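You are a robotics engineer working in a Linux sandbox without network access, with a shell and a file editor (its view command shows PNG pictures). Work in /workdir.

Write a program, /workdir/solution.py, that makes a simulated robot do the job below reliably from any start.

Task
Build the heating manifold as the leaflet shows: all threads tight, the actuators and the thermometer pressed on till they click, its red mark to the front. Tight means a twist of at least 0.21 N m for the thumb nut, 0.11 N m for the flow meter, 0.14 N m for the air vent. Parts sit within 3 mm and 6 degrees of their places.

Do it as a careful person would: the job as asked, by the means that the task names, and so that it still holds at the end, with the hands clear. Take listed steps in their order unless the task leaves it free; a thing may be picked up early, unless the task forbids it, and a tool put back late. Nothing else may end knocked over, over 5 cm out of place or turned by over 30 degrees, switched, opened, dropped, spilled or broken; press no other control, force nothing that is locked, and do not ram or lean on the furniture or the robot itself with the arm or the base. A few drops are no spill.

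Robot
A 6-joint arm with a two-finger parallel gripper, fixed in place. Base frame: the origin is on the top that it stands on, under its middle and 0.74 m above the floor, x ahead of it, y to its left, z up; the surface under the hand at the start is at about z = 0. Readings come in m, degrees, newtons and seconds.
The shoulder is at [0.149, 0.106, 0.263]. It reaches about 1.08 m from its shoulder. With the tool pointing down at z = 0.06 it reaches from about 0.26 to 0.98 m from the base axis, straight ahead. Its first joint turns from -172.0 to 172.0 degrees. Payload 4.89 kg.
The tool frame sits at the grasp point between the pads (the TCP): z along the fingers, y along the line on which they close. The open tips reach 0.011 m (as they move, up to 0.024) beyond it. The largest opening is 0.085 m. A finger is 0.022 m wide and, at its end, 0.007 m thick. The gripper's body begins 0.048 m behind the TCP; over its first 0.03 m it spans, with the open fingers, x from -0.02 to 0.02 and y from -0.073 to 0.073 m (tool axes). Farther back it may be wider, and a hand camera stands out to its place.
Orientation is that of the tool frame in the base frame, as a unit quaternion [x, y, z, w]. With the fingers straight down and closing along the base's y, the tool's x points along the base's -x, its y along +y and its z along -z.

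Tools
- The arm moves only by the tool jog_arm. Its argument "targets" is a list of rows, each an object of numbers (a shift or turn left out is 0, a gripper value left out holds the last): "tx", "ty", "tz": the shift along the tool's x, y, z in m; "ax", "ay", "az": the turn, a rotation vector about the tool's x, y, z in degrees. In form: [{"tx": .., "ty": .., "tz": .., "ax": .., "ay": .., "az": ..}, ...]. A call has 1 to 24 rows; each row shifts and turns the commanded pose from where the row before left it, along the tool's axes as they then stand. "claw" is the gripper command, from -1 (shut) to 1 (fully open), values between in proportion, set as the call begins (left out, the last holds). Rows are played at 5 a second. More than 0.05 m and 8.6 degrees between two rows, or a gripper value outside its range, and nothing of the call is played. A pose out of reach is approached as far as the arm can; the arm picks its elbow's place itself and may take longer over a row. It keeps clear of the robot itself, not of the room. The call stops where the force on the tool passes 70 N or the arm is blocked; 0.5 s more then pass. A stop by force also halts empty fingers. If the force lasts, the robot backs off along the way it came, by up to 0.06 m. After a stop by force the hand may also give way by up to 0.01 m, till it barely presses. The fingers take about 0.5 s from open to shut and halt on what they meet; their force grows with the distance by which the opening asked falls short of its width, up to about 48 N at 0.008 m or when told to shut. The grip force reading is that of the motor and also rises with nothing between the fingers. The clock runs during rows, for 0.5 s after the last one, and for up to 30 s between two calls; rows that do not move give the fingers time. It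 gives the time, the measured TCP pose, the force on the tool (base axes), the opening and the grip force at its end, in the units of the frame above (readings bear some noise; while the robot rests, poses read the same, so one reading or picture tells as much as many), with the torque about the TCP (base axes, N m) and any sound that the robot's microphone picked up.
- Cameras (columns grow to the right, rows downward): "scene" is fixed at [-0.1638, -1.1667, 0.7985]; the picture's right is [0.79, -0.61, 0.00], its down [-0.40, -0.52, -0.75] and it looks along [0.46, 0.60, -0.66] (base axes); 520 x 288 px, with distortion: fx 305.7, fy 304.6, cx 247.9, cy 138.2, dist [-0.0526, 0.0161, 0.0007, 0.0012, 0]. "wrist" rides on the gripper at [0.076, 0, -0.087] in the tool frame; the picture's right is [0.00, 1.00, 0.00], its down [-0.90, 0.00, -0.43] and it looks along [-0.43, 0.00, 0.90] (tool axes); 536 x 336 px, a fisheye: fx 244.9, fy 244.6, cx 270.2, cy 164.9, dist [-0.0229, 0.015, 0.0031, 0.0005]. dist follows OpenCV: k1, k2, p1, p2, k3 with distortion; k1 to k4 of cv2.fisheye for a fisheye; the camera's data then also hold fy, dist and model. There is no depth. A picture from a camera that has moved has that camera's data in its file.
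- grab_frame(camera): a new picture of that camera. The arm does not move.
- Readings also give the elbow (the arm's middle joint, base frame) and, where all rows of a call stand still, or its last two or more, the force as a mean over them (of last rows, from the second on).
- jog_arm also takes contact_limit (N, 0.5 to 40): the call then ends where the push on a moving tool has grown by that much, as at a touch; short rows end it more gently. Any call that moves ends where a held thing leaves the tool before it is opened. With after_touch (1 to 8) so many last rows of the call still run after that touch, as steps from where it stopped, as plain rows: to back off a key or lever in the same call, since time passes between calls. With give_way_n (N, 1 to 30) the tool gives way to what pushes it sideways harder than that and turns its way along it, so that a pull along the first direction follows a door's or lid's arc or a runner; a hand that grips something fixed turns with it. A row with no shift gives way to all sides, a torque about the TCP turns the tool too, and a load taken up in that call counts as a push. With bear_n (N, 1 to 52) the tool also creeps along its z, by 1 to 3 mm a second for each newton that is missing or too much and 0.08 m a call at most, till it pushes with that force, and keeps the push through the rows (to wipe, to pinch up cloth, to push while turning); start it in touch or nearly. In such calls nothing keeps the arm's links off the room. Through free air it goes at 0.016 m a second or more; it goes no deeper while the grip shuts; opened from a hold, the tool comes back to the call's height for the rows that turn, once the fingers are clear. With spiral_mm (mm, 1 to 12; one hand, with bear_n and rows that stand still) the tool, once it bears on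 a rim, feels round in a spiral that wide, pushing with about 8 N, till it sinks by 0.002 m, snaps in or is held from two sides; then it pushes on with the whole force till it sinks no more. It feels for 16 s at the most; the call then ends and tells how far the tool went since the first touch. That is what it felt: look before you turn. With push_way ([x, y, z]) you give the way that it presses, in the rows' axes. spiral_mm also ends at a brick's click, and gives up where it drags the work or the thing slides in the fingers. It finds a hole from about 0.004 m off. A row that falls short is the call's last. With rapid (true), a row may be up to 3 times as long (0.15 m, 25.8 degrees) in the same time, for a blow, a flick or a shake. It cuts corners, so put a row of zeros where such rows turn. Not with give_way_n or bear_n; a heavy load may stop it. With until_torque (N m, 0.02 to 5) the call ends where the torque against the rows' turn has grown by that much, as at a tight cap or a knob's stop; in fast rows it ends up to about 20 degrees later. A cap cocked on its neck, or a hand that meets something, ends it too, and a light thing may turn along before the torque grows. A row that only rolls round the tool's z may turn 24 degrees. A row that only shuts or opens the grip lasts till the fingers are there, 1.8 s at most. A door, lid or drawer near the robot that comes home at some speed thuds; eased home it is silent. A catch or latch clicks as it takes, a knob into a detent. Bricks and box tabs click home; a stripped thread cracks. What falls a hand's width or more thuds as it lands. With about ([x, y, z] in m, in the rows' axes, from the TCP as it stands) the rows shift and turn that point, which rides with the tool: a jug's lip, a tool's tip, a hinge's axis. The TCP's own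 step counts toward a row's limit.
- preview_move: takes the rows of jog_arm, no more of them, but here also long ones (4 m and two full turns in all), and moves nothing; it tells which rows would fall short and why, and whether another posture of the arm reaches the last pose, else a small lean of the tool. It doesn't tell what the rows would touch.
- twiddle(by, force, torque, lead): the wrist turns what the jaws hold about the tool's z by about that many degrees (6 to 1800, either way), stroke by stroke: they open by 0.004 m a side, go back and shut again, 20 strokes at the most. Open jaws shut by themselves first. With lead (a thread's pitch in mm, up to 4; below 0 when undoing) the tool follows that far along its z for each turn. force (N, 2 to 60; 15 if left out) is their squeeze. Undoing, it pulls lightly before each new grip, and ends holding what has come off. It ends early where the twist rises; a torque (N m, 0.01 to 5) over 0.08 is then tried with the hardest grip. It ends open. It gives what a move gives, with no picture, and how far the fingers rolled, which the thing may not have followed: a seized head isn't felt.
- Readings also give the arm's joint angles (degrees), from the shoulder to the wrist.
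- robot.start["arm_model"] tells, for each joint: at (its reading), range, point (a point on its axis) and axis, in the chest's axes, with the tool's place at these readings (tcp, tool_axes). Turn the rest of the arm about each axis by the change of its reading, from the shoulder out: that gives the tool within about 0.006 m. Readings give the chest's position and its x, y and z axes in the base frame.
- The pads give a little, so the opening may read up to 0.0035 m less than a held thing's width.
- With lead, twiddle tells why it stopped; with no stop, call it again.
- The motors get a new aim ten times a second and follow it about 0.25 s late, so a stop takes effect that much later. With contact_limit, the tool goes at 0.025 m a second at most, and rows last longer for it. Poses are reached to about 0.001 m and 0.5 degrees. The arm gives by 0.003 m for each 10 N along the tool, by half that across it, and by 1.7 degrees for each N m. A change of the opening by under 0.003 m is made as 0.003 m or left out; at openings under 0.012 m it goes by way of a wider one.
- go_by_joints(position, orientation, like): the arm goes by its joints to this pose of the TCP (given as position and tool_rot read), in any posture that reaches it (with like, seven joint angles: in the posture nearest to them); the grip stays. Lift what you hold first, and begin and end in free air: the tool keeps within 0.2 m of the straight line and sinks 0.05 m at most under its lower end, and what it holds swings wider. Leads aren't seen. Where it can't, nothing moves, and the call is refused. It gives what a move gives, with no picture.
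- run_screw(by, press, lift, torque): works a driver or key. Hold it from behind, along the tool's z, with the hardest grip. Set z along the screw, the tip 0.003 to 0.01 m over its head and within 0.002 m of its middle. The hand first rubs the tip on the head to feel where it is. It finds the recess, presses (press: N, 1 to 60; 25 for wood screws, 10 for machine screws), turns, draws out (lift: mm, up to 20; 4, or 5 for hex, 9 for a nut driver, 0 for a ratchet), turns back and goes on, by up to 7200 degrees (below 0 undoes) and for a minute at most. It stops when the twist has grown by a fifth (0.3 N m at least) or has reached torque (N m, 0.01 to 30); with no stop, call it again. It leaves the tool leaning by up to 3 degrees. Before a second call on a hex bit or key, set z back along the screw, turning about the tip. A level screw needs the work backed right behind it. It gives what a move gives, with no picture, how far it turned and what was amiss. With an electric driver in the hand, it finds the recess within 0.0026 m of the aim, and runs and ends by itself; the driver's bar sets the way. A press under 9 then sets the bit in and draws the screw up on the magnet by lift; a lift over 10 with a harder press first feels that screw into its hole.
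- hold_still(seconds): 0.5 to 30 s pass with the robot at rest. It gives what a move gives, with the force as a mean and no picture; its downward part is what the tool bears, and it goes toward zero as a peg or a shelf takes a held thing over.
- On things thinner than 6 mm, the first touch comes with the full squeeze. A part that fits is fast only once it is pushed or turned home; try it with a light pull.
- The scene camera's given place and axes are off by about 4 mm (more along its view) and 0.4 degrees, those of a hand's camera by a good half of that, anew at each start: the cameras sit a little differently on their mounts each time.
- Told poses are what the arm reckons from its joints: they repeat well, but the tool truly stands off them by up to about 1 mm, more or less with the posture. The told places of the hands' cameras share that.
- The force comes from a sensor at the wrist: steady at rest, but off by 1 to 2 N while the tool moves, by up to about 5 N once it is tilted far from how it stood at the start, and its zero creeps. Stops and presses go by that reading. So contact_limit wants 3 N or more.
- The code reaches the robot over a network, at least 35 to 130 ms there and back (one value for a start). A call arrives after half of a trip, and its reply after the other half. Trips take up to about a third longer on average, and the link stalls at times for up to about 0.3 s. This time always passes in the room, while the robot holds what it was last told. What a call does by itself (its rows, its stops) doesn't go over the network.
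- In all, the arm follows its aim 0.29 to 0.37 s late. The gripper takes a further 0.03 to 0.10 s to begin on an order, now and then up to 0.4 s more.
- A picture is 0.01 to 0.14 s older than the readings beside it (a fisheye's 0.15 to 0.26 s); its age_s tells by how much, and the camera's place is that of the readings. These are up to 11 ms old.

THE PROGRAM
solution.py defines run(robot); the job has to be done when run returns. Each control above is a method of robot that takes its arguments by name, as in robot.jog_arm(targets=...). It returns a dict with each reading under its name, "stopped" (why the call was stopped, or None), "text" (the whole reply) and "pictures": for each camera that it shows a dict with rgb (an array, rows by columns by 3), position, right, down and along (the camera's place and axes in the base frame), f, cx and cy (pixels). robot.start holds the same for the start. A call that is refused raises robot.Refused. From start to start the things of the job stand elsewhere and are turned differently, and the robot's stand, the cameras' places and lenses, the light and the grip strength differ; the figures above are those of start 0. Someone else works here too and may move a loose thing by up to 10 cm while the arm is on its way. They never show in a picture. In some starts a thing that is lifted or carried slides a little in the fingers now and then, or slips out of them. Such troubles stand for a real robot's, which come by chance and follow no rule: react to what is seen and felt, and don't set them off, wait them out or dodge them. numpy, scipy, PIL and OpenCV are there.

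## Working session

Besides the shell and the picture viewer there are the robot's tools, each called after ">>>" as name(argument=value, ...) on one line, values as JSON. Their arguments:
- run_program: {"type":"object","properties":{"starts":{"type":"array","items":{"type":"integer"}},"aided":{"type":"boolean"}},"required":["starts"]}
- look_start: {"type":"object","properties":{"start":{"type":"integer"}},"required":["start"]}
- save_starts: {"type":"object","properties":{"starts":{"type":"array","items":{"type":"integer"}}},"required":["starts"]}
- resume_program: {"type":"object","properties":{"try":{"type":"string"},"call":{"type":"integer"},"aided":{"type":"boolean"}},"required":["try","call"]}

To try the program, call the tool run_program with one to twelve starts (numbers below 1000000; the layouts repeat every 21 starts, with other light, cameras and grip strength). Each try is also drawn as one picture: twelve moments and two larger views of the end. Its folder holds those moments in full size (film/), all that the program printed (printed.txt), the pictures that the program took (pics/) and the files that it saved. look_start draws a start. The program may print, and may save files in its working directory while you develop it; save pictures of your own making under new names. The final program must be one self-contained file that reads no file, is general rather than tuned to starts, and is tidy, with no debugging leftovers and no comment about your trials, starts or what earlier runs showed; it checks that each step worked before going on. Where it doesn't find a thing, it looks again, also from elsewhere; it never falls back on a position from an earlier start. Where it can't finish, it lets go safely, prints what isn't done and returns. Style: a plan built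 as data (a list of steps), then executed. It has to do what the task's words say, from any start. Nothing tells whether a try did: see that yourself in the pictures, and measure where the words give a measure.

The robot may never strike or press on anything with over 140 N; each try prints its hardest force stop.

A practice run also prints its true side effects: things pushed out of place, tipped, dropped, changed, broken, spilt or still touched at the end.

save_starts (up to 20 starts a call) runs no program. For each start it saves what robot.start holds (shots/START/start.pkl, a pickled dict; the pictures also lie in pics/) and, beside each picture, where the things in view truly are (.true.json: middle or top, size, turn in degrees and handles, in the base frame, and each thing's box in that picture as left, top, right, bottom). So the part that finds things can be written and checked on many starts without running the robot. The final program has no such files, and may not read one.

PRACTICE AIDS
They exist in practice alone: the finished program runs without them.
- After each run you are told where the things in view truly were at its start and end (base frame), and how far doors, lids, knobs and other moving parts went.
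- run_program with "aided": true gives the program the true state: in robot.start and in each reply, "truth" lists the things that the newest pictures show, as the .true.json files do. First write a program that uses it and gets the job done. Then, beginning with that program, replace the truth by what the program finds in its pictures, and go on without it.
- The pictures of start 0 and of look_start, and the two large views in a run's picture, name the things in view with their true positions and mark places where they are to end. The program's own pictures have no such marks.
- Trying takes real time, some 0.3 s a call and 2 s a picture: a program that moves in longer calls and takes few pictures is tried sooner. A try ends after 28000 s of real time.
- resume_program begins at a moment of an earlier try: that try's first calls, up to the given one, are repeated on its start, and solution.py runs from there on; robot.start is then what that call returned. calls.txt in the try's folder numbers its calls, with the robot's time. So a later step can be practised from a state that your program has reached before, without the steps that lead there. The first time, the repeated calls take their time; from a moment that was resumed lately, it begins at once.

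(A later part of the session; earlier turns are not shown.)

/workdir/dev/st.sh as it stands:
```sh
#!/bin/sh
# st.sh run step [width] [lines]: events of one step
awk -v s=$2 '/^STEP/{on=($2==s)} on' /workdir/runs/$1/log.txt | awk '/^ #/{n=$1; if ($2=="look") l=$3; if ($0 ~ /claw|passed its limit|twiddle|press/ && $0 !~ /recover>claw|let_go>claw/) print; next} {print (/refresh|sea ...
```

>>> run_program(starts=[73,74,75,76,77,78,79,80], aided=true)

```text
start 73: the program ran to its end; ended at 1843 s after 865 calls; force stops 0; side effects: none; picture: runs/030_start73/film.png
truly, at the start (base frame, m): flow bar middle [0.318, -0.275, 0.052], turned 0.0 degrees; return bar middle [0.318, -0.195, 0.051], turned 0.0 degrees; clamp strap middle [0.237, -0.115, 0.019], turned -90.0 degrees; clamp strap middle [0.456, -0.076, 0.01], turned -107.0 degrees; lock ring middle [0.106, -0.646, 0.011], turned -92.0 degrees; adapter ring middle [0.002, -0.864, 0.006], turned -14.0 degrees; lock ring middle [0.115, -0.711, 0.011], turned -48.0 degrees; adapter ring middle [0.32, -0.847, 0.018], turned -90.0 degrees; lock ring middle [0.31, -0.762, 0.023], turned 0.0 degrees; adapter ring middle [0.446, -0.853, 0.018], turned -166.0 degrees; thumb nut middle [0.385, -0.798, 0.02], turned -109.0 degrees; thumb nut middle [0.448, -0.78, 0.02], turned -90.0 degrees; flow meter middle [0.2, -0.715, 0.05], turned -90.0 degrees; valve actuator middle [0.246, -0.923, 0.038], turned 90.0 degrees; flow meter middle [0.26, -0.715, 0.05], turned -90.0 degrees; valve actuator middle [0.32, -0.92, 0.038], turned -90.0 degrees
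truly, at the end (base frame, m): flow bar middle [0.365, -0.511, 0.058], turned -90.0 degrees; return bar middle [0.275, -0.511, 0.056], turned -90.0 degrees; clamp strap middle [0.321, -0.347, 0.019], turned -90.0 degrees; clamp strap middle [0.32, -0.405, 0.075], turned -90.0 degrees; lock ring middle [0.365, -0.545, 0.089], turned -29.0 degrees; lock ring middle [0.365, -0.496, 0.089], turned -55.0 degrees; lock ring middle [0.366, -0.595, 0.089], turned 6.0 degrees; thumb nut middle [0.32, -0.405, 0.09], turned -154.0 degrees; thumb nut middle [0.448, -0.78, 0.02], turned -90.0 degrees; flow meter middle [0.365, -0.495, 0.111], turned 45.0 degrees; valve actuator middle [0.275, -0.595, 0.107], turned 97.0 degrees; flow meter middle [0.365, -0.545, 0.111], turned -27.0 degrees; valve actuator middle [0.275, -0.545, 0.107], turned -89.0 degrees; flow meter middle [0.365, -0.595, 0.111], turned 52.0 degrees; valve actuator middle [0.275, -0.495, 0.107], turned 92.0 degrees; air vent middle [0.275, -0.445, 0.109], turned -50.0 degrees
2d+ 3-FAIL 7d+ 8d+ 9d+ 10d+ 13d+ 17d+ 19d+

start 74: the program ran to its end; ended at 2721 s after 1283 calls; force stops 1, the hardest at 70 N; side effects: mf head2 on the floor; picture: runs/030_start74/film.png
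truly, at the start (base frame, m): flow bar middle [0.318, -0.175, 0.052], turned 0.0 degrees; return bar middle [0.318, -0.095, 0.051], turned 0.0 degrees; clamp strap middle [0.237, -0.015, 0.019], turned -90.0 degrees; clamp strap middle [0.429, 0.006, 0.013], turned 140.0 degrees; lock ring middle [0.182, -0.391, 0.023], turned 27.0 degrees; adapter ring middle [0.144, -0.703, 0.016], turned -57.0 degrees; lock ring middle [0.106, -0.395, 0.011], turned 38.0 degrees; adapter ring middle [0.32, -0.747, 0.018], turned -90.0 degrees; lock ring middle [0.319, -0.68, 0.023], turned -90.0 degrees; adapter ring middle [0.432, -0.754, 0.018], turned -102.0 degrees; thumb nut middle [0.446, -0.701, 0.02], turned -6.0 degrees; thumb nut middle [0.499, -0.72, 0.013], turned -144.0 degrees; flow meter middle [0.2, -0.615, 0.05], turned -90.0 degrees; valve actuator middle [0.218, -0.81, 0.038], turned 6.0 degrees; flow meter middle [0.26, -0.615, 0.05], turned -90.0 degrees; valve actuator middle [0.32, -0.82, 0.038], turned -90.0 degrees
truly, at the end (base frame, m): flow bar middle [0.365, -0.409, 0.058], turned -89.0 degrees; return bar middle [0.275, -0.41, 0.056], turned -89.0 degrees; clamp strap middle [0.319, -0.304, 0.075], turned -89.0 degrees; clamp strap middle [0.321, -0.533, 0.075], turned 91.0 degrees; lock ring middle [0.365, -0.494, 0.089], turned 8.0 degrees; adapter ring middle [0.275, -0.494, 0.084], turned 7.0 degrees; lock ring middle [0.364, -0.394, 0.089], turned 83.0 degrees; lock ring middle [0.364, -0.443, 0.089], turned -87.0 degrees; thumb nut middle [0.319, -0.304, 0.09], turned 71.0 degrees; thumb nut middle [0.32, -0.534, 0.09], turned -111.0 degrees; flow meter middle [0.365, -0.444, 0.111], turned 47.0 degrees; valve actuator middle [0.275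, -0.394, 0.107], turned 21.0 degrees; flow meter middle [0.365, -0.494, 0.111], turned -89.0 degrees; valve actuator middle [0.275, -0.444, 0.107], turned -75.0 degrees; flow meter middle [0.364, -0.394, 0.111], turned -28.0 degrees; air vent middle [0.274, -0.344, 0.109], turned -59.0 degrees
0d+ 2d+ flip 5d+ 6d+ 9d+ 10d+ 13d+ 15d+ 19d-FAIL

start 75: the program crashed; ended at 240 s after 161 calls; force stops 0; side effects: none; picture: runs/030_start75/film.png
truly, at the start (base frame, m): flow bar middle [0.318, -0.175, 0.052], turned 0.0 degrees; return bar middle [0.318, -0.095, 0.051], turned 0.0 degrees; clamp strap middle [0.237, -0.015, 0.019], turned -90.0 degrees; clamp strap middle [0.442, 0.024, 0.013], turned -139.0 degrees; lock ring middle [0.101, -0.619, 0.011], turned -158.0 degrees; adapter ring middle [0.142, -0.797, 0.015], turned -132.0 degrees; lock ring middle [0.11, -0.469, 0.011], turned -109.0 degrees; adapter ring middle [0.32, -0.747, 0.018], turned -90.0 degrees; lock ring middle [0.301, -0.693, 0.023], turned -80.0 degrees; adapter ring middle [0.475, -0.819, 0.018], turned 44.0 degrees; thumb nut middle [0.386, -0.68, 0.02], turned -90.0 degrees; thumb nut middle [0.406, -0.761, 0.02], turned 154.0 degrees; flow meter middle [0.2, -0.615, 0.05], turned -90.0 degrees; valve actuator middle [0.23, -0.82, 0.038], turned -90.0 degrees; flow meter middle [0.26, -0.615, 0.05], turned -90.0 degrees; valve actuator middle [0.32, -0.82, 0.038], turned -90.0 degrees
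truly, at the end (base frame, m): flow bar middle [0.365, -0.411, 0.058], turned -90.0 degrees; return bar middle [0.275, -0.411, 0.057], turned -90.0 degrees; clamp strap middle [0.319, -0.266, 0.071], turned -91.0 degrees; clamp strap middle [0.32, -0.305, 0.076], turned 90.0 degrees; lock ring middle [0.101, -0.619, 0.011], turned -158.0 degrees; adapter ring middle [0.142, -0.797, 0.015], turned -132.0 degrees; lock ring middle [0.11, -0.469, 0.011], turned -109.0 degrees; adapter ring middle [0.32, -0.747, 0.018], turned -90.0 degrees; lock ring middle [0.301, -0.693, 0.023], turned -80.0 degrees; adapter ring middle [0.475, -0.819, 0.018], turned 44.0 degrees; thumb nut middle [0.386, -0.68, 0.02], turned -90.0 degrees; thumb nut middle [0.406, -0.761, 0.02], turned 154.0 degrees; flow meter middle [0.2, -0.615, 0.05], turned -90.0 degrees; valve actuator middle [0.23, -0.82, 0.038], turned -90.0 degrees; flow meter middle [0.26, -0.615, 0.05], turned -90.0 degrees; valve actuator middle [0.32, -0.82, 0.038], turned -90.0 degrees
Traceback (most recent call last):
  File "solution.py", line 2093, in run
    try: _run(robot)
         ~~~~^^^^^^^
  File "solution.py", line 2138, in _run
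    if k==3 and _D['rng'].random()<DROP['flip']: _flip(job,step); out.append('flip')
                                                 ~~~~~^^^^^^^^^^
  File "solution.py", line 2118, in _flip
    th=job.bench.loose(STRAP)[0]; F=pose(STRAP.middle,turn(X*180))@pose(-STRAP.middle); old=Bench.refresh; log('STEP 30 flip'); _S['step']=3
       ~~~~~~~~~~~~~~~~~~~~~~^^^
IndexError: list index out of range

start 76: the program ran to its end; ended at 2201 s after 987 calls; force stops 2, the hardest at 70 N; side effects: none; picture: runs/030_start76/film.png
truly, at the start (base frame, m): flow bar middle [0.318, -0.275, 0.052], turned 0.0 degrees; return bar middle [0.318, -0.195, 0.051], turned 0.0 degrees; clamp strap middle [0.099, -0.357, 0.013], turned -114.0 degrees; clamp strap middle [0.286, -0.064, 0.013], turned -78.0 degrees; lock ring middle [0.134, -0.698, 0.011], turned -141.0 degrees; adapter ring middle [0.176, -0.573, 0.018], turned 126.0 degrees; lock ring middle [0.166, -0.447, 0.023], turned 123.0 degrees; adapter ring middle [0.483, -0.851, 0.018], turned -79.0 degrees; lock ring middle [0.409, -0.846, 0.023], turned -179.0 degrees; adapter ring middle [0.302, -0.853, 0.018], turned -49.0 degrees; thumb nut middle [0.386, -0.78, 0.02], turned -90.0 degrees; thumb nut middle [0.474, -0.772, 0.02], turned 15.0 degrees; flow meter middle [0.2, -0.715, 0.05], turned -90.0 degrees; valve actuator middle [0.226, -0.93, 0.038], turned -30.0 degrees; flow meter middle [0.26, -0.715, 0.05], turned -90.0 degrees; valve actuator middle [0.32, -0.92, 0.038], turned -90.0 degrees
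truly, at the end (base frame, m): flow bar middle [0.365, -0.51, 0.058], turned -90.0 degrees; return bar middle [0.274, -0.51, 0.056], turned -90.0 degrees; clamp strap middle [0.32, -0.634, 0.084], turned 89.0 degrees; clamp strap middle [0.319, -0.404, 0.075], turned -90.0 degrees; lock ring middle [0.364, -0.594, 0.089], turned -14.0 degrees; lock ring middle [0.365, -0.494, 0.089], turned 138.0 degrees; lock ring middle [0.364, -0.544, 0.089], turned -179.0 degrees; thumb nut middle [0.319, -0.404, 0.09], turned -64.0 degrees; thumb nut middle [0.32, -0.634, 0.09], turned -22.0 degrees; flow meter middle [0.365, -0.494, 0.111], turned 46.0 degrees; valve actuator middle [0.275, -0.544, 0.107], turned -20.0 degrees; flow meter middle [0.365, -0.594, 0.111], turned 152.0 degrees; valve actuator middle [0.275, -0.594, 0.107], turned -95.0 degrees; flow meter middle [0.365, -0.544, 0.111], turned -44.0 degrees; valve actuator middle [0.274, -0.494, 0.107], turned -105.0 degrees; air vent middle [0.274, -0.444, 0.109], turned 31.0 degrees
1d+ flip 3d+ 4d+ 7d+ 8d+ 10d+ 15d+ 17d+ 18d+ 19d+

start 77: the program ran to its end; ended at 2300 s after 1050 calls; force stops 0; side effects: none; picture: runs/030_start77/film.png
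truly, at the start (base frame, m): flow bar middle [0.318, -0.275, 0.052], turned 0.0 degrees; return bar middle [0.318, -0.195, 0.051], turned 0.0 degrees; clamp strap middle [0.277, -0.084, 0.013], turned -164.0 degrees; clamp strap middle [0.403, -0.115, 0.019], turned -90.0 degrees; lock ring middle [0.123, -0.725, 0.015], turned -89.0 degrees; adapter ring middle [0.164, -0.837, 0.018], turned -78.0 degrees; lock ring middle [0.105, -0.817, 0.011], turned 27.0 degrees; adapter ring middle [0.305, -0.844, 0.018], turned -32.0 degrees; lock ring middle [0.389, -0.768, 0.023], turned 2.0 degrees; adapter ring middle [0.41, -0.847, 0.018], turned -90.0 degrees; thumb nut middle [0.488, -0.887, 0.02], turned 155.0 degrees; thumb nut middle [0.448, -0.78, 0.02], turned -90.0 degrees; flow meter middle [0.2, -0.715, 0.05], turned -90.0 degrees; valve actuator middle [0.222, -0.931, 0.038], turned -8.0 degrees; flow meter middle [0.26, -0.715, 0.05], turned -90.0 degrees; valve actuator middle [0.32, -0.92, 0.038], turned -90.0 degrees
truly, at the end (base frame, m): flow bar middle [0.364, -0.51, 0.058], turned -90.0 degrees; return bar middle [0.274, -0.51, 0.056], turned -90.0 degrees; clamp strap middle [0.32, -0.635, 0.075], turned -90.0 degrees; clamp strap middle [0.319, -0.405, 0.075], turned -90.0 degrees; lock ring middle [0.365, -0.594, 0.089], turned -23.0 degrees; lock ring middle [0.365, -0.494, 0.089], turned 57.0 degrees; lock ring middle [0.365, -0.544, 0.089], turned 3.0 degrees; adapter ring middle [0.234, -0.494, 0.022], turned 3.0 degrees; thumb nut middle [0.32, -0.634, 0.09], turned 5.0 degrees; thumb nut middle [0.319, -0.404, 0.09], turned -102.0 degrees; flow meter middle [0.365, -0.594, 0.111], turned 27.0 degrees; valve actuator middle [0.274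, -0.495, 0.107], turned -8.0 degrees; flow meter middle [0.365, -0.544, 0.111], turned 33.0 degrees; valve actuator middle [0.065, -0.576, 0.022], turned -71.0 degrees; flow meter middle [0.364, -0.494, 0.111], turned -45.0 degrees; valve actuator middle [0.275, -0.545, 0.107], turned -104.0 degrees
2d+ 4d+ 5d+ 6d+ 7d+ 8d+ 11d+ 13d+ 14d+ 16-FAIL 18d+

start 78: the program ran to its end; ended at 1596 s after 713 calls; force stops 1, the hardest at 70 N; side effects: none; picture: runs/030_start78/film.png
truly, at the start (base frame, m): flow bar middle [0.318, -0.275, 0.052], turned 0.0 degrees; return bar middle [0.318, -0.195, 0.051], turned 0.0 degrees; clamp strap middle [0.245, -0.069, 0.013], turned 14.0 degrees; clamp strap middle [0.435, -0.068, 0.013], turned -129.0 degrees; lock ring middle [0.097, -0.526, 0.011], turned -53.0 degrees; adapter ring middle [0.168, -0.54, 0.018], turned -161.0 degrees; lock ring middle [0.126, -0.689, 0.015], turned 87.0 degrees; adapter ring middle [0.391, -0.853, 0.018], turned -174.0 degrees; lock ring middle [0.319, -0.78, 0.023], turned -90.0 degrees; adapter ring middle [0.473, -0.884, 0.018], turned 175.0 degrees; thumb nut middle [0.477, -0.823, 0.02], turned 92.0 degrees; thumb nut middle [0.432, -0.775, 0.02], turned -76.0 degrees; flow meter middle [0.2, -0.715, 0.05], turned -90.0 degrees; valve actuator middle [0.23, -0.92, 0.038], turned -90.0 degrees; flow meter middle [0.26, -0.715, 0.05], turned -90.0 degrees; valve actuator middle [0.32, -0.92, 0.038], turned -90.0 degrees
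truly, at the end (base frame, m): flow bar middle [0.365, -0.51, 0.058], turned -90.0 degrees; return bar middle [0.274, -0.511, 0.056], turned -90.0 degrees; clamp strap middle [0.319, -0.404, 0.075], turned 90.0 degrees; clamp strap middle [0.32, -0.634, 0.076], turned -90.0 degrees; lock ring middle [0.097, -0.526, 0.011], turned -53.0 degrees; adapter ring middle [0.168, -0.54, 0.018], turned -161.0 degrees; lock ring middle [0.126, -0.689, 0.015], turned 87.0 degrees; adapter ring middle [0.391, -0.853, 0.018], turned -174.0 degrees; lock ring middle [0.319, -0.78, 0.023], turned -90.0 degrees; adapter ring middle [0.473, -0.884, 0.018], turned 175.0 degrees; thumb nut middle [0.448, -0.431, 0.02], turned 134.0 degrees; thumb nut middle [0.319, -0.405, 0.09], turned -64.0 degrees; flow meter middle [0.349, -0.688, 0.023], turned 94.0 degrees; valve actuator middle [0.23, -0.92, 0.038], turned -90.0 degrees; flow meter middle [0.365, -0.545, 0.111], turned 57.0 degrees; valve actuator middle [0.32, -0.92, 0.038], turned -90.0 degrees
0d+ 1d+ 2d+ 3d-FAIL 4d+ 6d+ 7d+ 8-FAIL

start 79: the program ran to its end; ended at 1897 s after 842 calls; force stops 0; side effects: none; picture: runs/030_start79/film.png
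truly, at the start (base frame, m): flow bar middle [0.318, -0.275, 0.052], turned 0.0 degrees; return bar middle [0.318, -0.195, 0.051], turned 0.0 degrees; clamp strap middle [0.254, -0.331, 0.019], turned 97.0 degrees; clamp strap middle [0.394, -0.086, 0.013], turned 167.0 degrees; lock ring middle [0.113, -0.803, 0.011], turned -87.0 degrees; adapter ring middle [0.093, -0.624, 0.006], turned 178.0 degrees; lock ring middle [0.164, -0.789, 0.023], turned -19.0 degrees; adapter ring middle [0.321, -0.769, 0.018], turned 166.0 degrees; lock ring middle [0.487, -0.836, 0.023], turned 41.0 degrees; adapter ring middle [0.392, -0.832, 0.018], turned 10.0 degrees; thumb nut middle [0.386, -0.78, 0.02], turned -90.0 degrees; thumb nut middle [0.448, -0.78, 0.02], turned -90.0 degrees; flow meter middle [0.2, -0.715, 0.05], turned -90.0 degrees; valve actuator middle [0.23, -0.92, 0.038], turned -90.0 degrees; flow meter middle [0.26, -0.715, 0.05], turned -90.0 degrees; valve actuator middle [0.31, -0.905, 0.038], turned 60.0 degrees
truly, at the end (base frame, m): flow bar middle [0.366, -0.51, 0.058], turned -90.0 degrees; return bar middle [0.276, -0.51, 0.056], turned -90.0 degrees; clamp strap middle [0.321, -0.634, 0.075], turned 90.0 degrees; clamp strap middle [0.32, -0.369, 0.073], turned 99.0 degrees; lock ring middle [0.366, -0.594, 0.089], turned 179.0 degrees; lock ring middle [0.366, -0.494, 0.089], turned 40.0 degrees; lock ring middle [0.366, -0.544, 0.089], turned -134.0 degrees; adapter ring middle [0.276, -0.594, 0.084], turned 105.0 degrees; thumb nut middle [0.321, -0.404, 0.09], turned 30.0 degrees; thumb nut middle [0.321, -0.634, 0.09], turned -131.0 degrees; flow meter middle [0.366, -0.595, 0.111], turned 35.0 degrees; valve actuator middle [0.276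, -0.494, 0.107], turned -93.0 degrees; flow meter middle [0.366, -0.495, 0.111], turned -56.0 degrees; valve actuator middle [0.276, -0.544, 0.107], turned 60.0 degrees; flow meter middle [0.366, -0.545, 0.111], turned 31.0 degrees; valve actuator middle [0.376, -0.925, 0.038], turned -8.0 degrees
2d+ 5d+ 6d+ 9d+ 10d+ 13d+ 15d+ 16d+ 18d+

start 80: the program ran to its end; ended at 2329 s after 1165 calls; force stops 0; side effects: none; picture: runs/030_start80/film.png
truly, at the start (base frame, m): flow bar middle [0.317, -0.275, 0.052], turned 0.0 degrees; return bar middle [0.317, -0.195, 0.051], turned 0.0 degrees; clamp strap middle [0.237, -0.115, 0.019], turned -90.0 degrees; clamp strap middle [0.46, -0.069, 0.013], turned 121.0 degrees; lock ring middle [0.104, -0.539, 0.011], turned -104.0 degrees; adapter ring middle [0.132, -0.764, 0.012], turned -60.0 degrees; lock ring middle [0.121, -0.621, 0.011], turned 130.0 degrees; adapter ring middle [0.294, -0.84, 0.018], turned -65.0 degrees; lock ring middle [0.519, -0.784, 0.015], turned -96.0 degrees; adapter ring middle [0.41, -0.847, 0.018], turned -90.0 degrees; thumb nut middle [0.355, -0.868, 0.02], turned -169.0 degrees; thumb nut middle [0.479, -0.897, 0.02], turned 27.0 degrees; flow meter middle [0.2, -0.715, 0.05], turned -90.0 degrees; valve actuator middle [0.23, -0.92, 0.038], turned -90.0 degrees; flow meter middle [0.26, -0.715, 0.05], turned -90.0 degrees; valve actuator middle [0.307, -0.937, 0.038], turned 135.0 degrees
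truly, at the end (base frame, m): flow bar middle [0.365, -0.51, 0.058], turned -90.0 degrees; return bar middle [0.275, -0.51, 0.056], turned -90.0 degrees; clamp strap middle [0.319, -0.405, 0.075], turned -90.0 degrees; clamp strap middle [0.32, -0.635, 0.075], turned 90.0 degrees; lock ring middle [0.365, -0.544, 0.089], turned -59.0 degrees; adapter ring middle [0.275, -0.596, 0.084], turned -91.0 degrees; lock ring middle [0.364, -0.496, 0.089], turned -170.0 degrees; adapter ring middle [0.275, -0.545, 0.084], turned -76.0 degrees; lock ring middle [0.519, -0.784, 0.015], turned -96.0 degrees; adapter ring middle [0.275, -0.495, 0.084], turned 31.0 degrees; thumb nut middle [0.32, -0.405, 0.09], turned 71.0 degrees; thumb nut middle [0.32, -0.635, 0.09], turned -10.0 degrees; flow meter middle [0.406, -0.648, 0.027], turned 12.0 degrees; valve actuator middle [0.23, -0.92, 0.038], turned -90.0 degrees; flow meter middle [0.365, -0.545, 0.111], turned 33.0 degrees; valve actuator middle [0.307, -0.937, 0.038], turned 135.0 degrees
1d+ 4d+ 6d+ 8-FAIL 10d+ 12d+ 13d+ 15d+ 16d+
```

```bash
cd /workdir; dev/st.sh 030_start79 2 150 24; echo; dev/st.sh 030_start76 30 150 8; dev/st.sh 030_start76 3 150 40; echo; dev/st.sh 030_start78 3 150 60 | grep -v "^ v[0-9]* r "
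```

```text
STEP 2 clamp strap cpu 21
 v21 r 0.81 [73,435,14] true-est [0.2,-0.8,-0.9] tilt 4/5
 v22 r 0.78 [73,434,13] true-est [-0.2,-0.2,0] tilt 7/5
 v23 r 0.78 [73,434,13] true-est [-0.2,-0.2,0.1] tilt 7/5
 #95 t149 take>claw [71,435.4,38.5] r64 l5 F [0,1,0] w24.1/36 
 took lean 6 cost 24.0 in hand [-1.7,0,32]
DROPPED clamp strap 18 20 [0,113,140]
 #100 t158 insert>travel>claw [-0.3,113,139.6] r103 l6 F [0,0,-1] w14.8/0 
!! dropped
 newcomer [[-37,131,77]]
 v26 search 3 missing ['clamp strap'] clamp 0.70 [-67,190,17] t6
 bare
!! it isn't on its seat
 newcomer [[-44,128,77]]
 confirm 0.57 true-est [-1.1,31.5,-1.6] tilt 0/10 

STEP 30 flip
 v52 r 0.79 [-221,163,14] true-est [0.1,0.2,-1.2] tilt 8/5
 v53 r 0.78 [-222,163,13] true-est [0.6,-0.2,-0.4] tilt 6/5
STEP 3 clamp strap cpu 187
 v54 r 0.73 [-222,163,14] true-est [0.4,0,-0.7] tilt 5/5
 v55 r 0.70 [-221,163,12] true-est [0.3,-0.1,0.6] tilt 6/5
 v56 r 0.73 [-222,163,13] true-est [0.8,0.2,-0.4] tilt 8/5
 #251 t493 take>claw [-218.2,163.9,36.9] r-70 l15 F [0,0,0] w24.0/36 
 took lean 20 cost 20.0 in hand [-5.2,0,29.5]
DROPPED clamp strap 6 28 [-203,107,133]
 #256 t499 insert>travel>claw [-203.3,107.1,133.1] r-70 l15 F [0,0,-1] w14.4/0 
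!! dropped
 newcomer []
 v59 search 3 missing [] clamp 0.64 [-191,218,18] t180
 v60 r 0.71 [-190,221,15] true-est [-0.6,-2.1,1] tilt 17/171
 v61 r 0.60 [-187,218,7] true-est [-2.8,1,9.3] tilt 11/171
 v62 r 0.66 [-191,218,13] true-est [0.3,0.5,3.4] tilt 7/171
 v63 r 0.65 [-190,219,13] true-est [-0.1,0.2,2.8] tilt 6/171
 #285 t539 take>claw [-197.6,223.3,35.9] r-55 l15 F [0,0,0] w23.6/37 
 took lean 20 cost 26.0 in hand [-16.2,0,25.7]
 hold [-16.5,0.1,28.2] lean 20.2 true-est [0.9,0,5.2] tilt 0/177
 host True [0.58,0.63,0] -0.20 no truth
 #293 t561 insert>feel_round>press [-6.7,-113.7,105.3] r-72 l20 F [-1,1,5] w23.6/38 the tool went since the first touch: [-0.0009,0.0011,-0.0041] ; st
!! it doesn't go in
 hold [-16.5,0.1,28.4] lean 20.2 true-est [0.9,-0.1,5.4] tilt 0/179
 host True [0.77,0.5,0] -0.17 no truth
 #302 t581 insert>feel_round>press [-7,-113.8,105] r-71 l20 F [-1,1,6] w24.0/38 the tool went since the first touch: [-0.0016,0.0006,-0.0042] ; stoppe
 confirm 0.63 true-est [1.3,-0.6,9.6] tilt 0/180 

STEP 3 clamp strap cpu 133
 #252 t472 approach>travel [310.4,540,101.7] r-14 l58 F [-2,-1,2] w38.0/0 the wrist leant on something,up to 107 N ; hardest press of base,trunk or ar
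!! the arm stopped in row 6: the force on the tool passed its limit at 70 N (the readings are from after the stop); 
 #253 t474 recover>feel_to [310,539.5,146.9] r-14 l58 F [-1,-1,-1] w38.0/0 the wrist leant on something,up to 55 N ; hardest press of base,trunk or ar
 #255 t475 recover>find_manifold>look_at>travel [308.9,539.4,143.3] r-14 l58 F [-2,-1,2] w0.0/41 the wrist leant on something,up to 45 N ; hardest pre
!! the arm stopped in row 1: the arm was blocked; 
 #256 t478 recover>feel_to [308.3,540.4,193.7] r-14 l58 F [-3,-1,1] w0.0/41 hardest press of base,trunk or arm so far: 95 N
 #258 t483 recover>find_manifold>look_at>travel [-39.2,-16.6,275.9] r-104 l0 F [0,1,0] w0.0/41 hardest press of base,trunk or arm so far: 95 N
 #261 t498 approach>travel [226.7,499.8,71.4] r-48 l0 F [0,0,0] w38.0/0 hardest press of base,trunk or arm so far: 95 N
 #264 t502 approach>look_at>travel [218.3,509.9,82.6] r-147 l0 F [0,-1,0] w0.0/41 hardest press of base,trunk or arm so far: 95 N
 #267 t507 approach>travel [224.8,503.8,71.2] r-47 l3 F [0,1,1] w38.0/0 hardest press of base,trunk or arm so far: 95 N
 #269 t509 approach [226.8,500.6,71.1] r-48 l0 F [0,0,0] w38.0/0 hardest press of base,trunk or arm so far: 95 N
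 #270 t511 take>advance>feel_to [226.3,499.9,40.6] r-48 l0 F [0,0,1] w38.0/0 hardest press of base,trunk or arm so far: 95 N
 #271 t512 take>advance>feel_to [226.5,498.6,37.8] r-48 l0 F [0,0,1] w38.0/0 hardest press of base,trunk or arm so far: 95 N
 #272 t514 take>advance>feel_to [226.1,499.7,35.1] r-49 l0 F [0,0,1] w38.0/0 hardest press of base,trunk or arm so far: 95 N
 #273 t516 take>advance>feel_to [226.3,499.6,23.3] r-49 l0 F [-1,1,0] w38.0/0 hardest press of base,trunk or arm so far: 95 N
 #274 t517 take>back_off [226,499.7,24.2] r-49 l0 F [0,0,0] w38.0/0 hardest press of base,trunk or arm so far: 95 N
 #275 t518 take>back_off [226.1,499.6,25.3] r-49 l0 F [0,1,0] w38.0/0 hardest press of base,trunk or arm so far: 95 N
 #276 t520 take>claw [226.1,499.6,25.3] r-49 l0 F [-1,1,0] w24.0/44 hardest press of base,trunk or arm so far: 95 N
 #277 t521 take>lift_out [226.1,499.5,44.9] r-49 l0 F [0,0,-1] w24.0/43 hardest press of base,trunk or arm so far: 95 N
 took lean 180 cost 186.0 in hand [-0.1,0,12.7]
 #279 t525 put_down>travel [249.6,475,44.9] r40 l0 F [0,1,-1] w24.0/43 hardest press of base,trunk or arm so far: 95 N
 #280 t528 put_down>feel_to [249.7,475.1,25.4] r40 l0 F [0,0,1] w24.0/43 hardest press of base,trunk or arm so far: 95 N ; stopped in row 10: touch
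 #282 t530 put_down>let_go>withdraw [249.5,474.9,55.1] r40 l0 F [0,0,0] w32.4/0 hardest press of base,trunk or arm so far: 95 N
 #284 t536 approach>travel [207.7,548.5,213.7] r-80 l45 F [0,3,3] w38.4/0 hardest press of base,trunk or arm so far: 95 N
 #285 t540 approach>travel [194.1,572.3,46.5] r-117 l60 F [-2,2,4] w38.4/0 hardest press of base,trunk or arm so far: 95 N
 #288 t546 approach>travel [245.6,482,72.8] r-140 l0 F [0,0,0] w38.4/0 hardest press of base,trunk or arm so far: 95 N
 #291 t553 approach>travel [193.9,572.6,46.2] r-117 l60 F [-1,2,4] w38.4/0 hardest press of base,trunk or arm so far: 95 N
 #293 t556 take>advance>feel_to [207.3,549.3,30.9] r-123 l60 F [-1,2,4] w38.4/0 hardest press of base,trunk or arm so far: 95 N
 #294 t557 take>advance>feel_to [208.5,547.4,28.8] r-123 l60 F [-1,3,4] w38.4/0 hardest press of base,trunk or arm so far: 95 N
 #295 t558 take>advance>feel_to [209.3,545.3,28.9] r-124 l60 F [0,3,4] w38.4/0 hardest press of base,trunk or arm so far: 95 N
 #296 t560 take>advance>feel_to [209.3,545.2,26.8] r-125 l60 F [-1,3,3] w38.4/0 hardest press of base,trunk or arm so far: 95 N
 #297 t562 take>advance>feel_to [215,536.3,21.1] r-127 l60 F [0,4,5] w38.4/0 hardest press of base,trunk or arm so far: 95 N
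 #298 t563 take>back_off [215,536.3,22.4] r-127 l60 F [0,4,4] w38.4/0 hardest press of base,trunk or arm so far: 95 N
 #299 t564 take>claw [215,536.4,22.5] r-127 l60 F [-1,3,4] w24.0/44 hardest press of base,trunk or arm so far: 95 N
 #300 t566 take>lift_out [214.8,536.3,42.1] r-127 l60 F [-1,3,2] w24.0/44 hardest press of base,trunk or arm so far: 95 N
 took lean 120 cost 167.0 in hand [26.6,0,65.9]
 #302 t572 put_down>travel [207.8,494.9,304.2] r-128 l41 F [1,2,1] w24.0/44 hardest press of base,trunk or arm so far: 95 N
 #303 t577 put_down>travel [200.2,457.2,134] r-129 l60 F [0,0,0] w24.0/44 hardest press of base,trunk or arm so far: 95 N
 #304 t580 put_down>feel_to [200.3,457.6,114.5] r-130 l60 F [0,0,2] w24.0/44 hardest press of base,trunk or arm so far: 95 N ; stopped in row 11: touc
 #306 t583 put_down>let_go>withdraw [200.2,457.4,144.5] r-130 l60 F [1,0,1] w32.0/0 hardest press of base,trunk or arm so far: 95 N
 #308 t586 approach>travel [205,466.4,85.1] r-83 l0 F [1,0,0] w38.0/0 hardest press of base,trunk or arm so far: 95 N
 #311 t588 approach>travel [216.5,470.1,72.2] r-80 l0 F [0,0,0] w38.0/0 hardest press of base,trunk or arm so far: 95 N
 #313 t591 take>advance>feel_to [216.6,470.1,42.4] r-79 l0 F [0,0,0] w38.0/0 hardest press of base,trunk or arm so far: 95 N
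 #314 t592 take>advance>feel_to [216.7,470.2,39.2] r-79 l1 F [0,1,0] w38.0/0 hardest press of base,trunk or arm so far: 95 N
 #315 t594 take>advance>feel_to [216.7,470.1,24.7] r-79 l1 F [0,1,1] w38.0/0 hardest press of base,trunk or arm so far: 95 N
 #316 t596 take>back_off [216.7,470.2,25.7] r-79 l1 F [0,1,0] w38.0/0 hardest press of base,trunk or arm so far: 95 N
 #317 t597 take>claw [216.7,470.2,25.7] r-79 l1 F [0,1,0] w24.0/41 hardest press of base,trunk or arm so far: 95 N
 #318 t598 take>lift_out [216.7,470.1,45.6] r-79 l1 F [1,0,-1] w24.0/41 hardest press of base,trunk or arm so far: 95 N
 took lean 0 cost 0.0 in hand [-0.2,0,25.6]
 #320 t604 insert>travel [156.2,30.1,216.3] r-79 l0 F [0,1,-2] w24.0/41 hardest press of base,trunk or arm so far: 95 N
 #321 t608 insert>travel [1.9,-115.9,216.4] r-79 l0 F [0,0,0] w24.0/40 hardest press of base,trunk or arm so far: 95 N
```

```bash
cd /workdir && for a in "77 16" "78 8" "80 8"; do set -- $a; grep -E "DROPPED" runs/030_start$1/log.txt | tail -n 9 | grep -E "meter|adapter" | tr '\n' ';'; echo; dev/st.sh 030_start$1 $2 120 7; done; dev/st.sh 030_start75 2 150 12
```

```text
DROPPED flow meter 25 27 [45.0, 25.0, 152.0];DROPPED flow meter 18 24 [125.0, -25.0, 151.0];DROPPED flow meter 28 30 [45.0, -75.0, 154.0];DROPPED thermometer 14 25 [124.0, 20.0, 184.0];DROPPED adapter ring 25 27 [-47.0, 24.0, 142.0];
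STEP 16 adapter ring cpu 242
 v145 r 0.66 [82,51,36] true-est [-128.3,-27.4,48.2] tilt 106/0
 v146 r 0.61 [82,46,36] true-est [-128.4,-21.9,48.2] tilt 105/0
 v147 r 0.55 [82,46,36] true-est [-128.4,-21.9,48.2] tilt 105/0
 v149 r 0.62 [82,44,35] true-est [-128.4,-20,48.9] tilt 111/0
 v150 r 0.59 [82,55,35] true-est [-127.9,-31.1,49.2] tilt 107/0
 #861 t2019 take>claw [90.9,54.7,54.6] r-62 l13 F [0,1,-1] w38.5/0 
DROPPED flow meter 8 27 [3.0, -185.0, 146.0];DROPPED flow meter 21 24 [70.0, -25.0, 152.0];
STEP 8 flow meter cpu 176
 #543 t1250 approach>travel [-123.3,-126.1,81.3] r8 l21 F [1,0,0] w30.0/0 hardest press of base,trunk or arm so far: 95 
 v94 r 0.00 [-120,-108,22] true-est [148.8,-59.8,0.7] tilt 96/92
 #546 t1252 approach>look_around>look_at>travel [-117.1,-89.5,177.4] r10 l0 F [1,1,0] w0.0/41 hardest press of base,trun
 #549 t1256 approach>look_around>look_at>travel [-137.7,-108.1,177.3] r-92 l0 F [1,0,0] w0.0/41 hardest press of base,tr
 v96 r 0.00 [-120,-108,22] true-est [148.8,-59.8,0.7] tilt 96/92
 #552 t1261 approach>find_again>changes>travel [-46.1,-22,230.9] r57 l25 F [1,1,1] w0.0/41 hardest press of base,trunk o
DROPPED flow meter 14 27 [124.0, -174.0, 147.0];DROPPED thermometer 8 25 [125.0, -146.0, 184.0];DROPPED adapter ring 17 22 [-127.0, -26.0, 131.0];DROPPED adapter ring 2 18 [-195.0, -244.0, 102.0];
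STEP 8 flow meter cpu 69
 v81 r 0.51 [82,-131,46] true-est [4.1,3.6,-18.7] tilt 15/92
 v83 r 0.63 [81,-132,47] true-est [5.6,4.3,-20.3] tilt 19/92
 v84 r 0.56 [77,-138,64] true-est [9.1,10.3,-36.8] tilt 28/92
 v85 r 0.51 [77,-138,64] true-est [9.1,10.3,-36.8] tilt 28/92
 v87 r 0.50 [77,-138,64] true-est [9.1,10.3,-36.8] tilt 28/92
 newcomer []
STEP 2 clamp strap cpu 27
 v20 r 0.00 [-82,405,18] true-est [75.7,-44.5,0.8] tilt 0/0
 v22 r 0.00 [-82,405,18] true-est [84.7,-49.5,0.8] tilt 0/0
 newcomer [[-26,365,12]]
 PREVIEW [275,-33,195] [0,0,-1] would fall short: row 13 (row 13: the arm would meet the robot's body; short by 0.003 m and 7.0 degrees; no clear post
 PREVIEW [275,-33,195] [0,0,-1] would fall short: row 13 (row 13: the arm would meet the robot's body; short by 0.003 m and 7.0 degrees; no clear post
 PREVIEW [275,-33,195] [0,0,-1] would fall short: row 21 (row 21: the arm would meet the robot's body; short by 0.01 m and 0.0 degrees; no clear postu
 PREVIEW [275,-33,195] [0,0,-1] would fall short: row 24 (row 24: the arm would meet the robot's body; short by 0.017 m and 6.0 degrees; no clear post
 PREVIEW [275,-33,195] [0,0,-1] would fall short: row 24 (row 24: the arm would meet the robot's body; short by 0.017 m and 6.0 degrees; no clear post
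 PREVIEW [275,-33,195] [0,0,-1] would fall short: row 24 (row 24: the arm would meet the robot's body; short by 0.009 m and 0.0 degrees; no clear post
 PREVIEW [275,-33,195] [0,0,-1] would fall short: row 13 (row 13: the arm would meet the robot's body; short by 0.003 m and 7.0 degrees; no clear post
 PREVIEW [275,-33,195] [0,0,-1] would fall short: row 13 (row 13: the arm would meet the robot's body; short by 0.003 m and 7.0 degrees; no clear post
```

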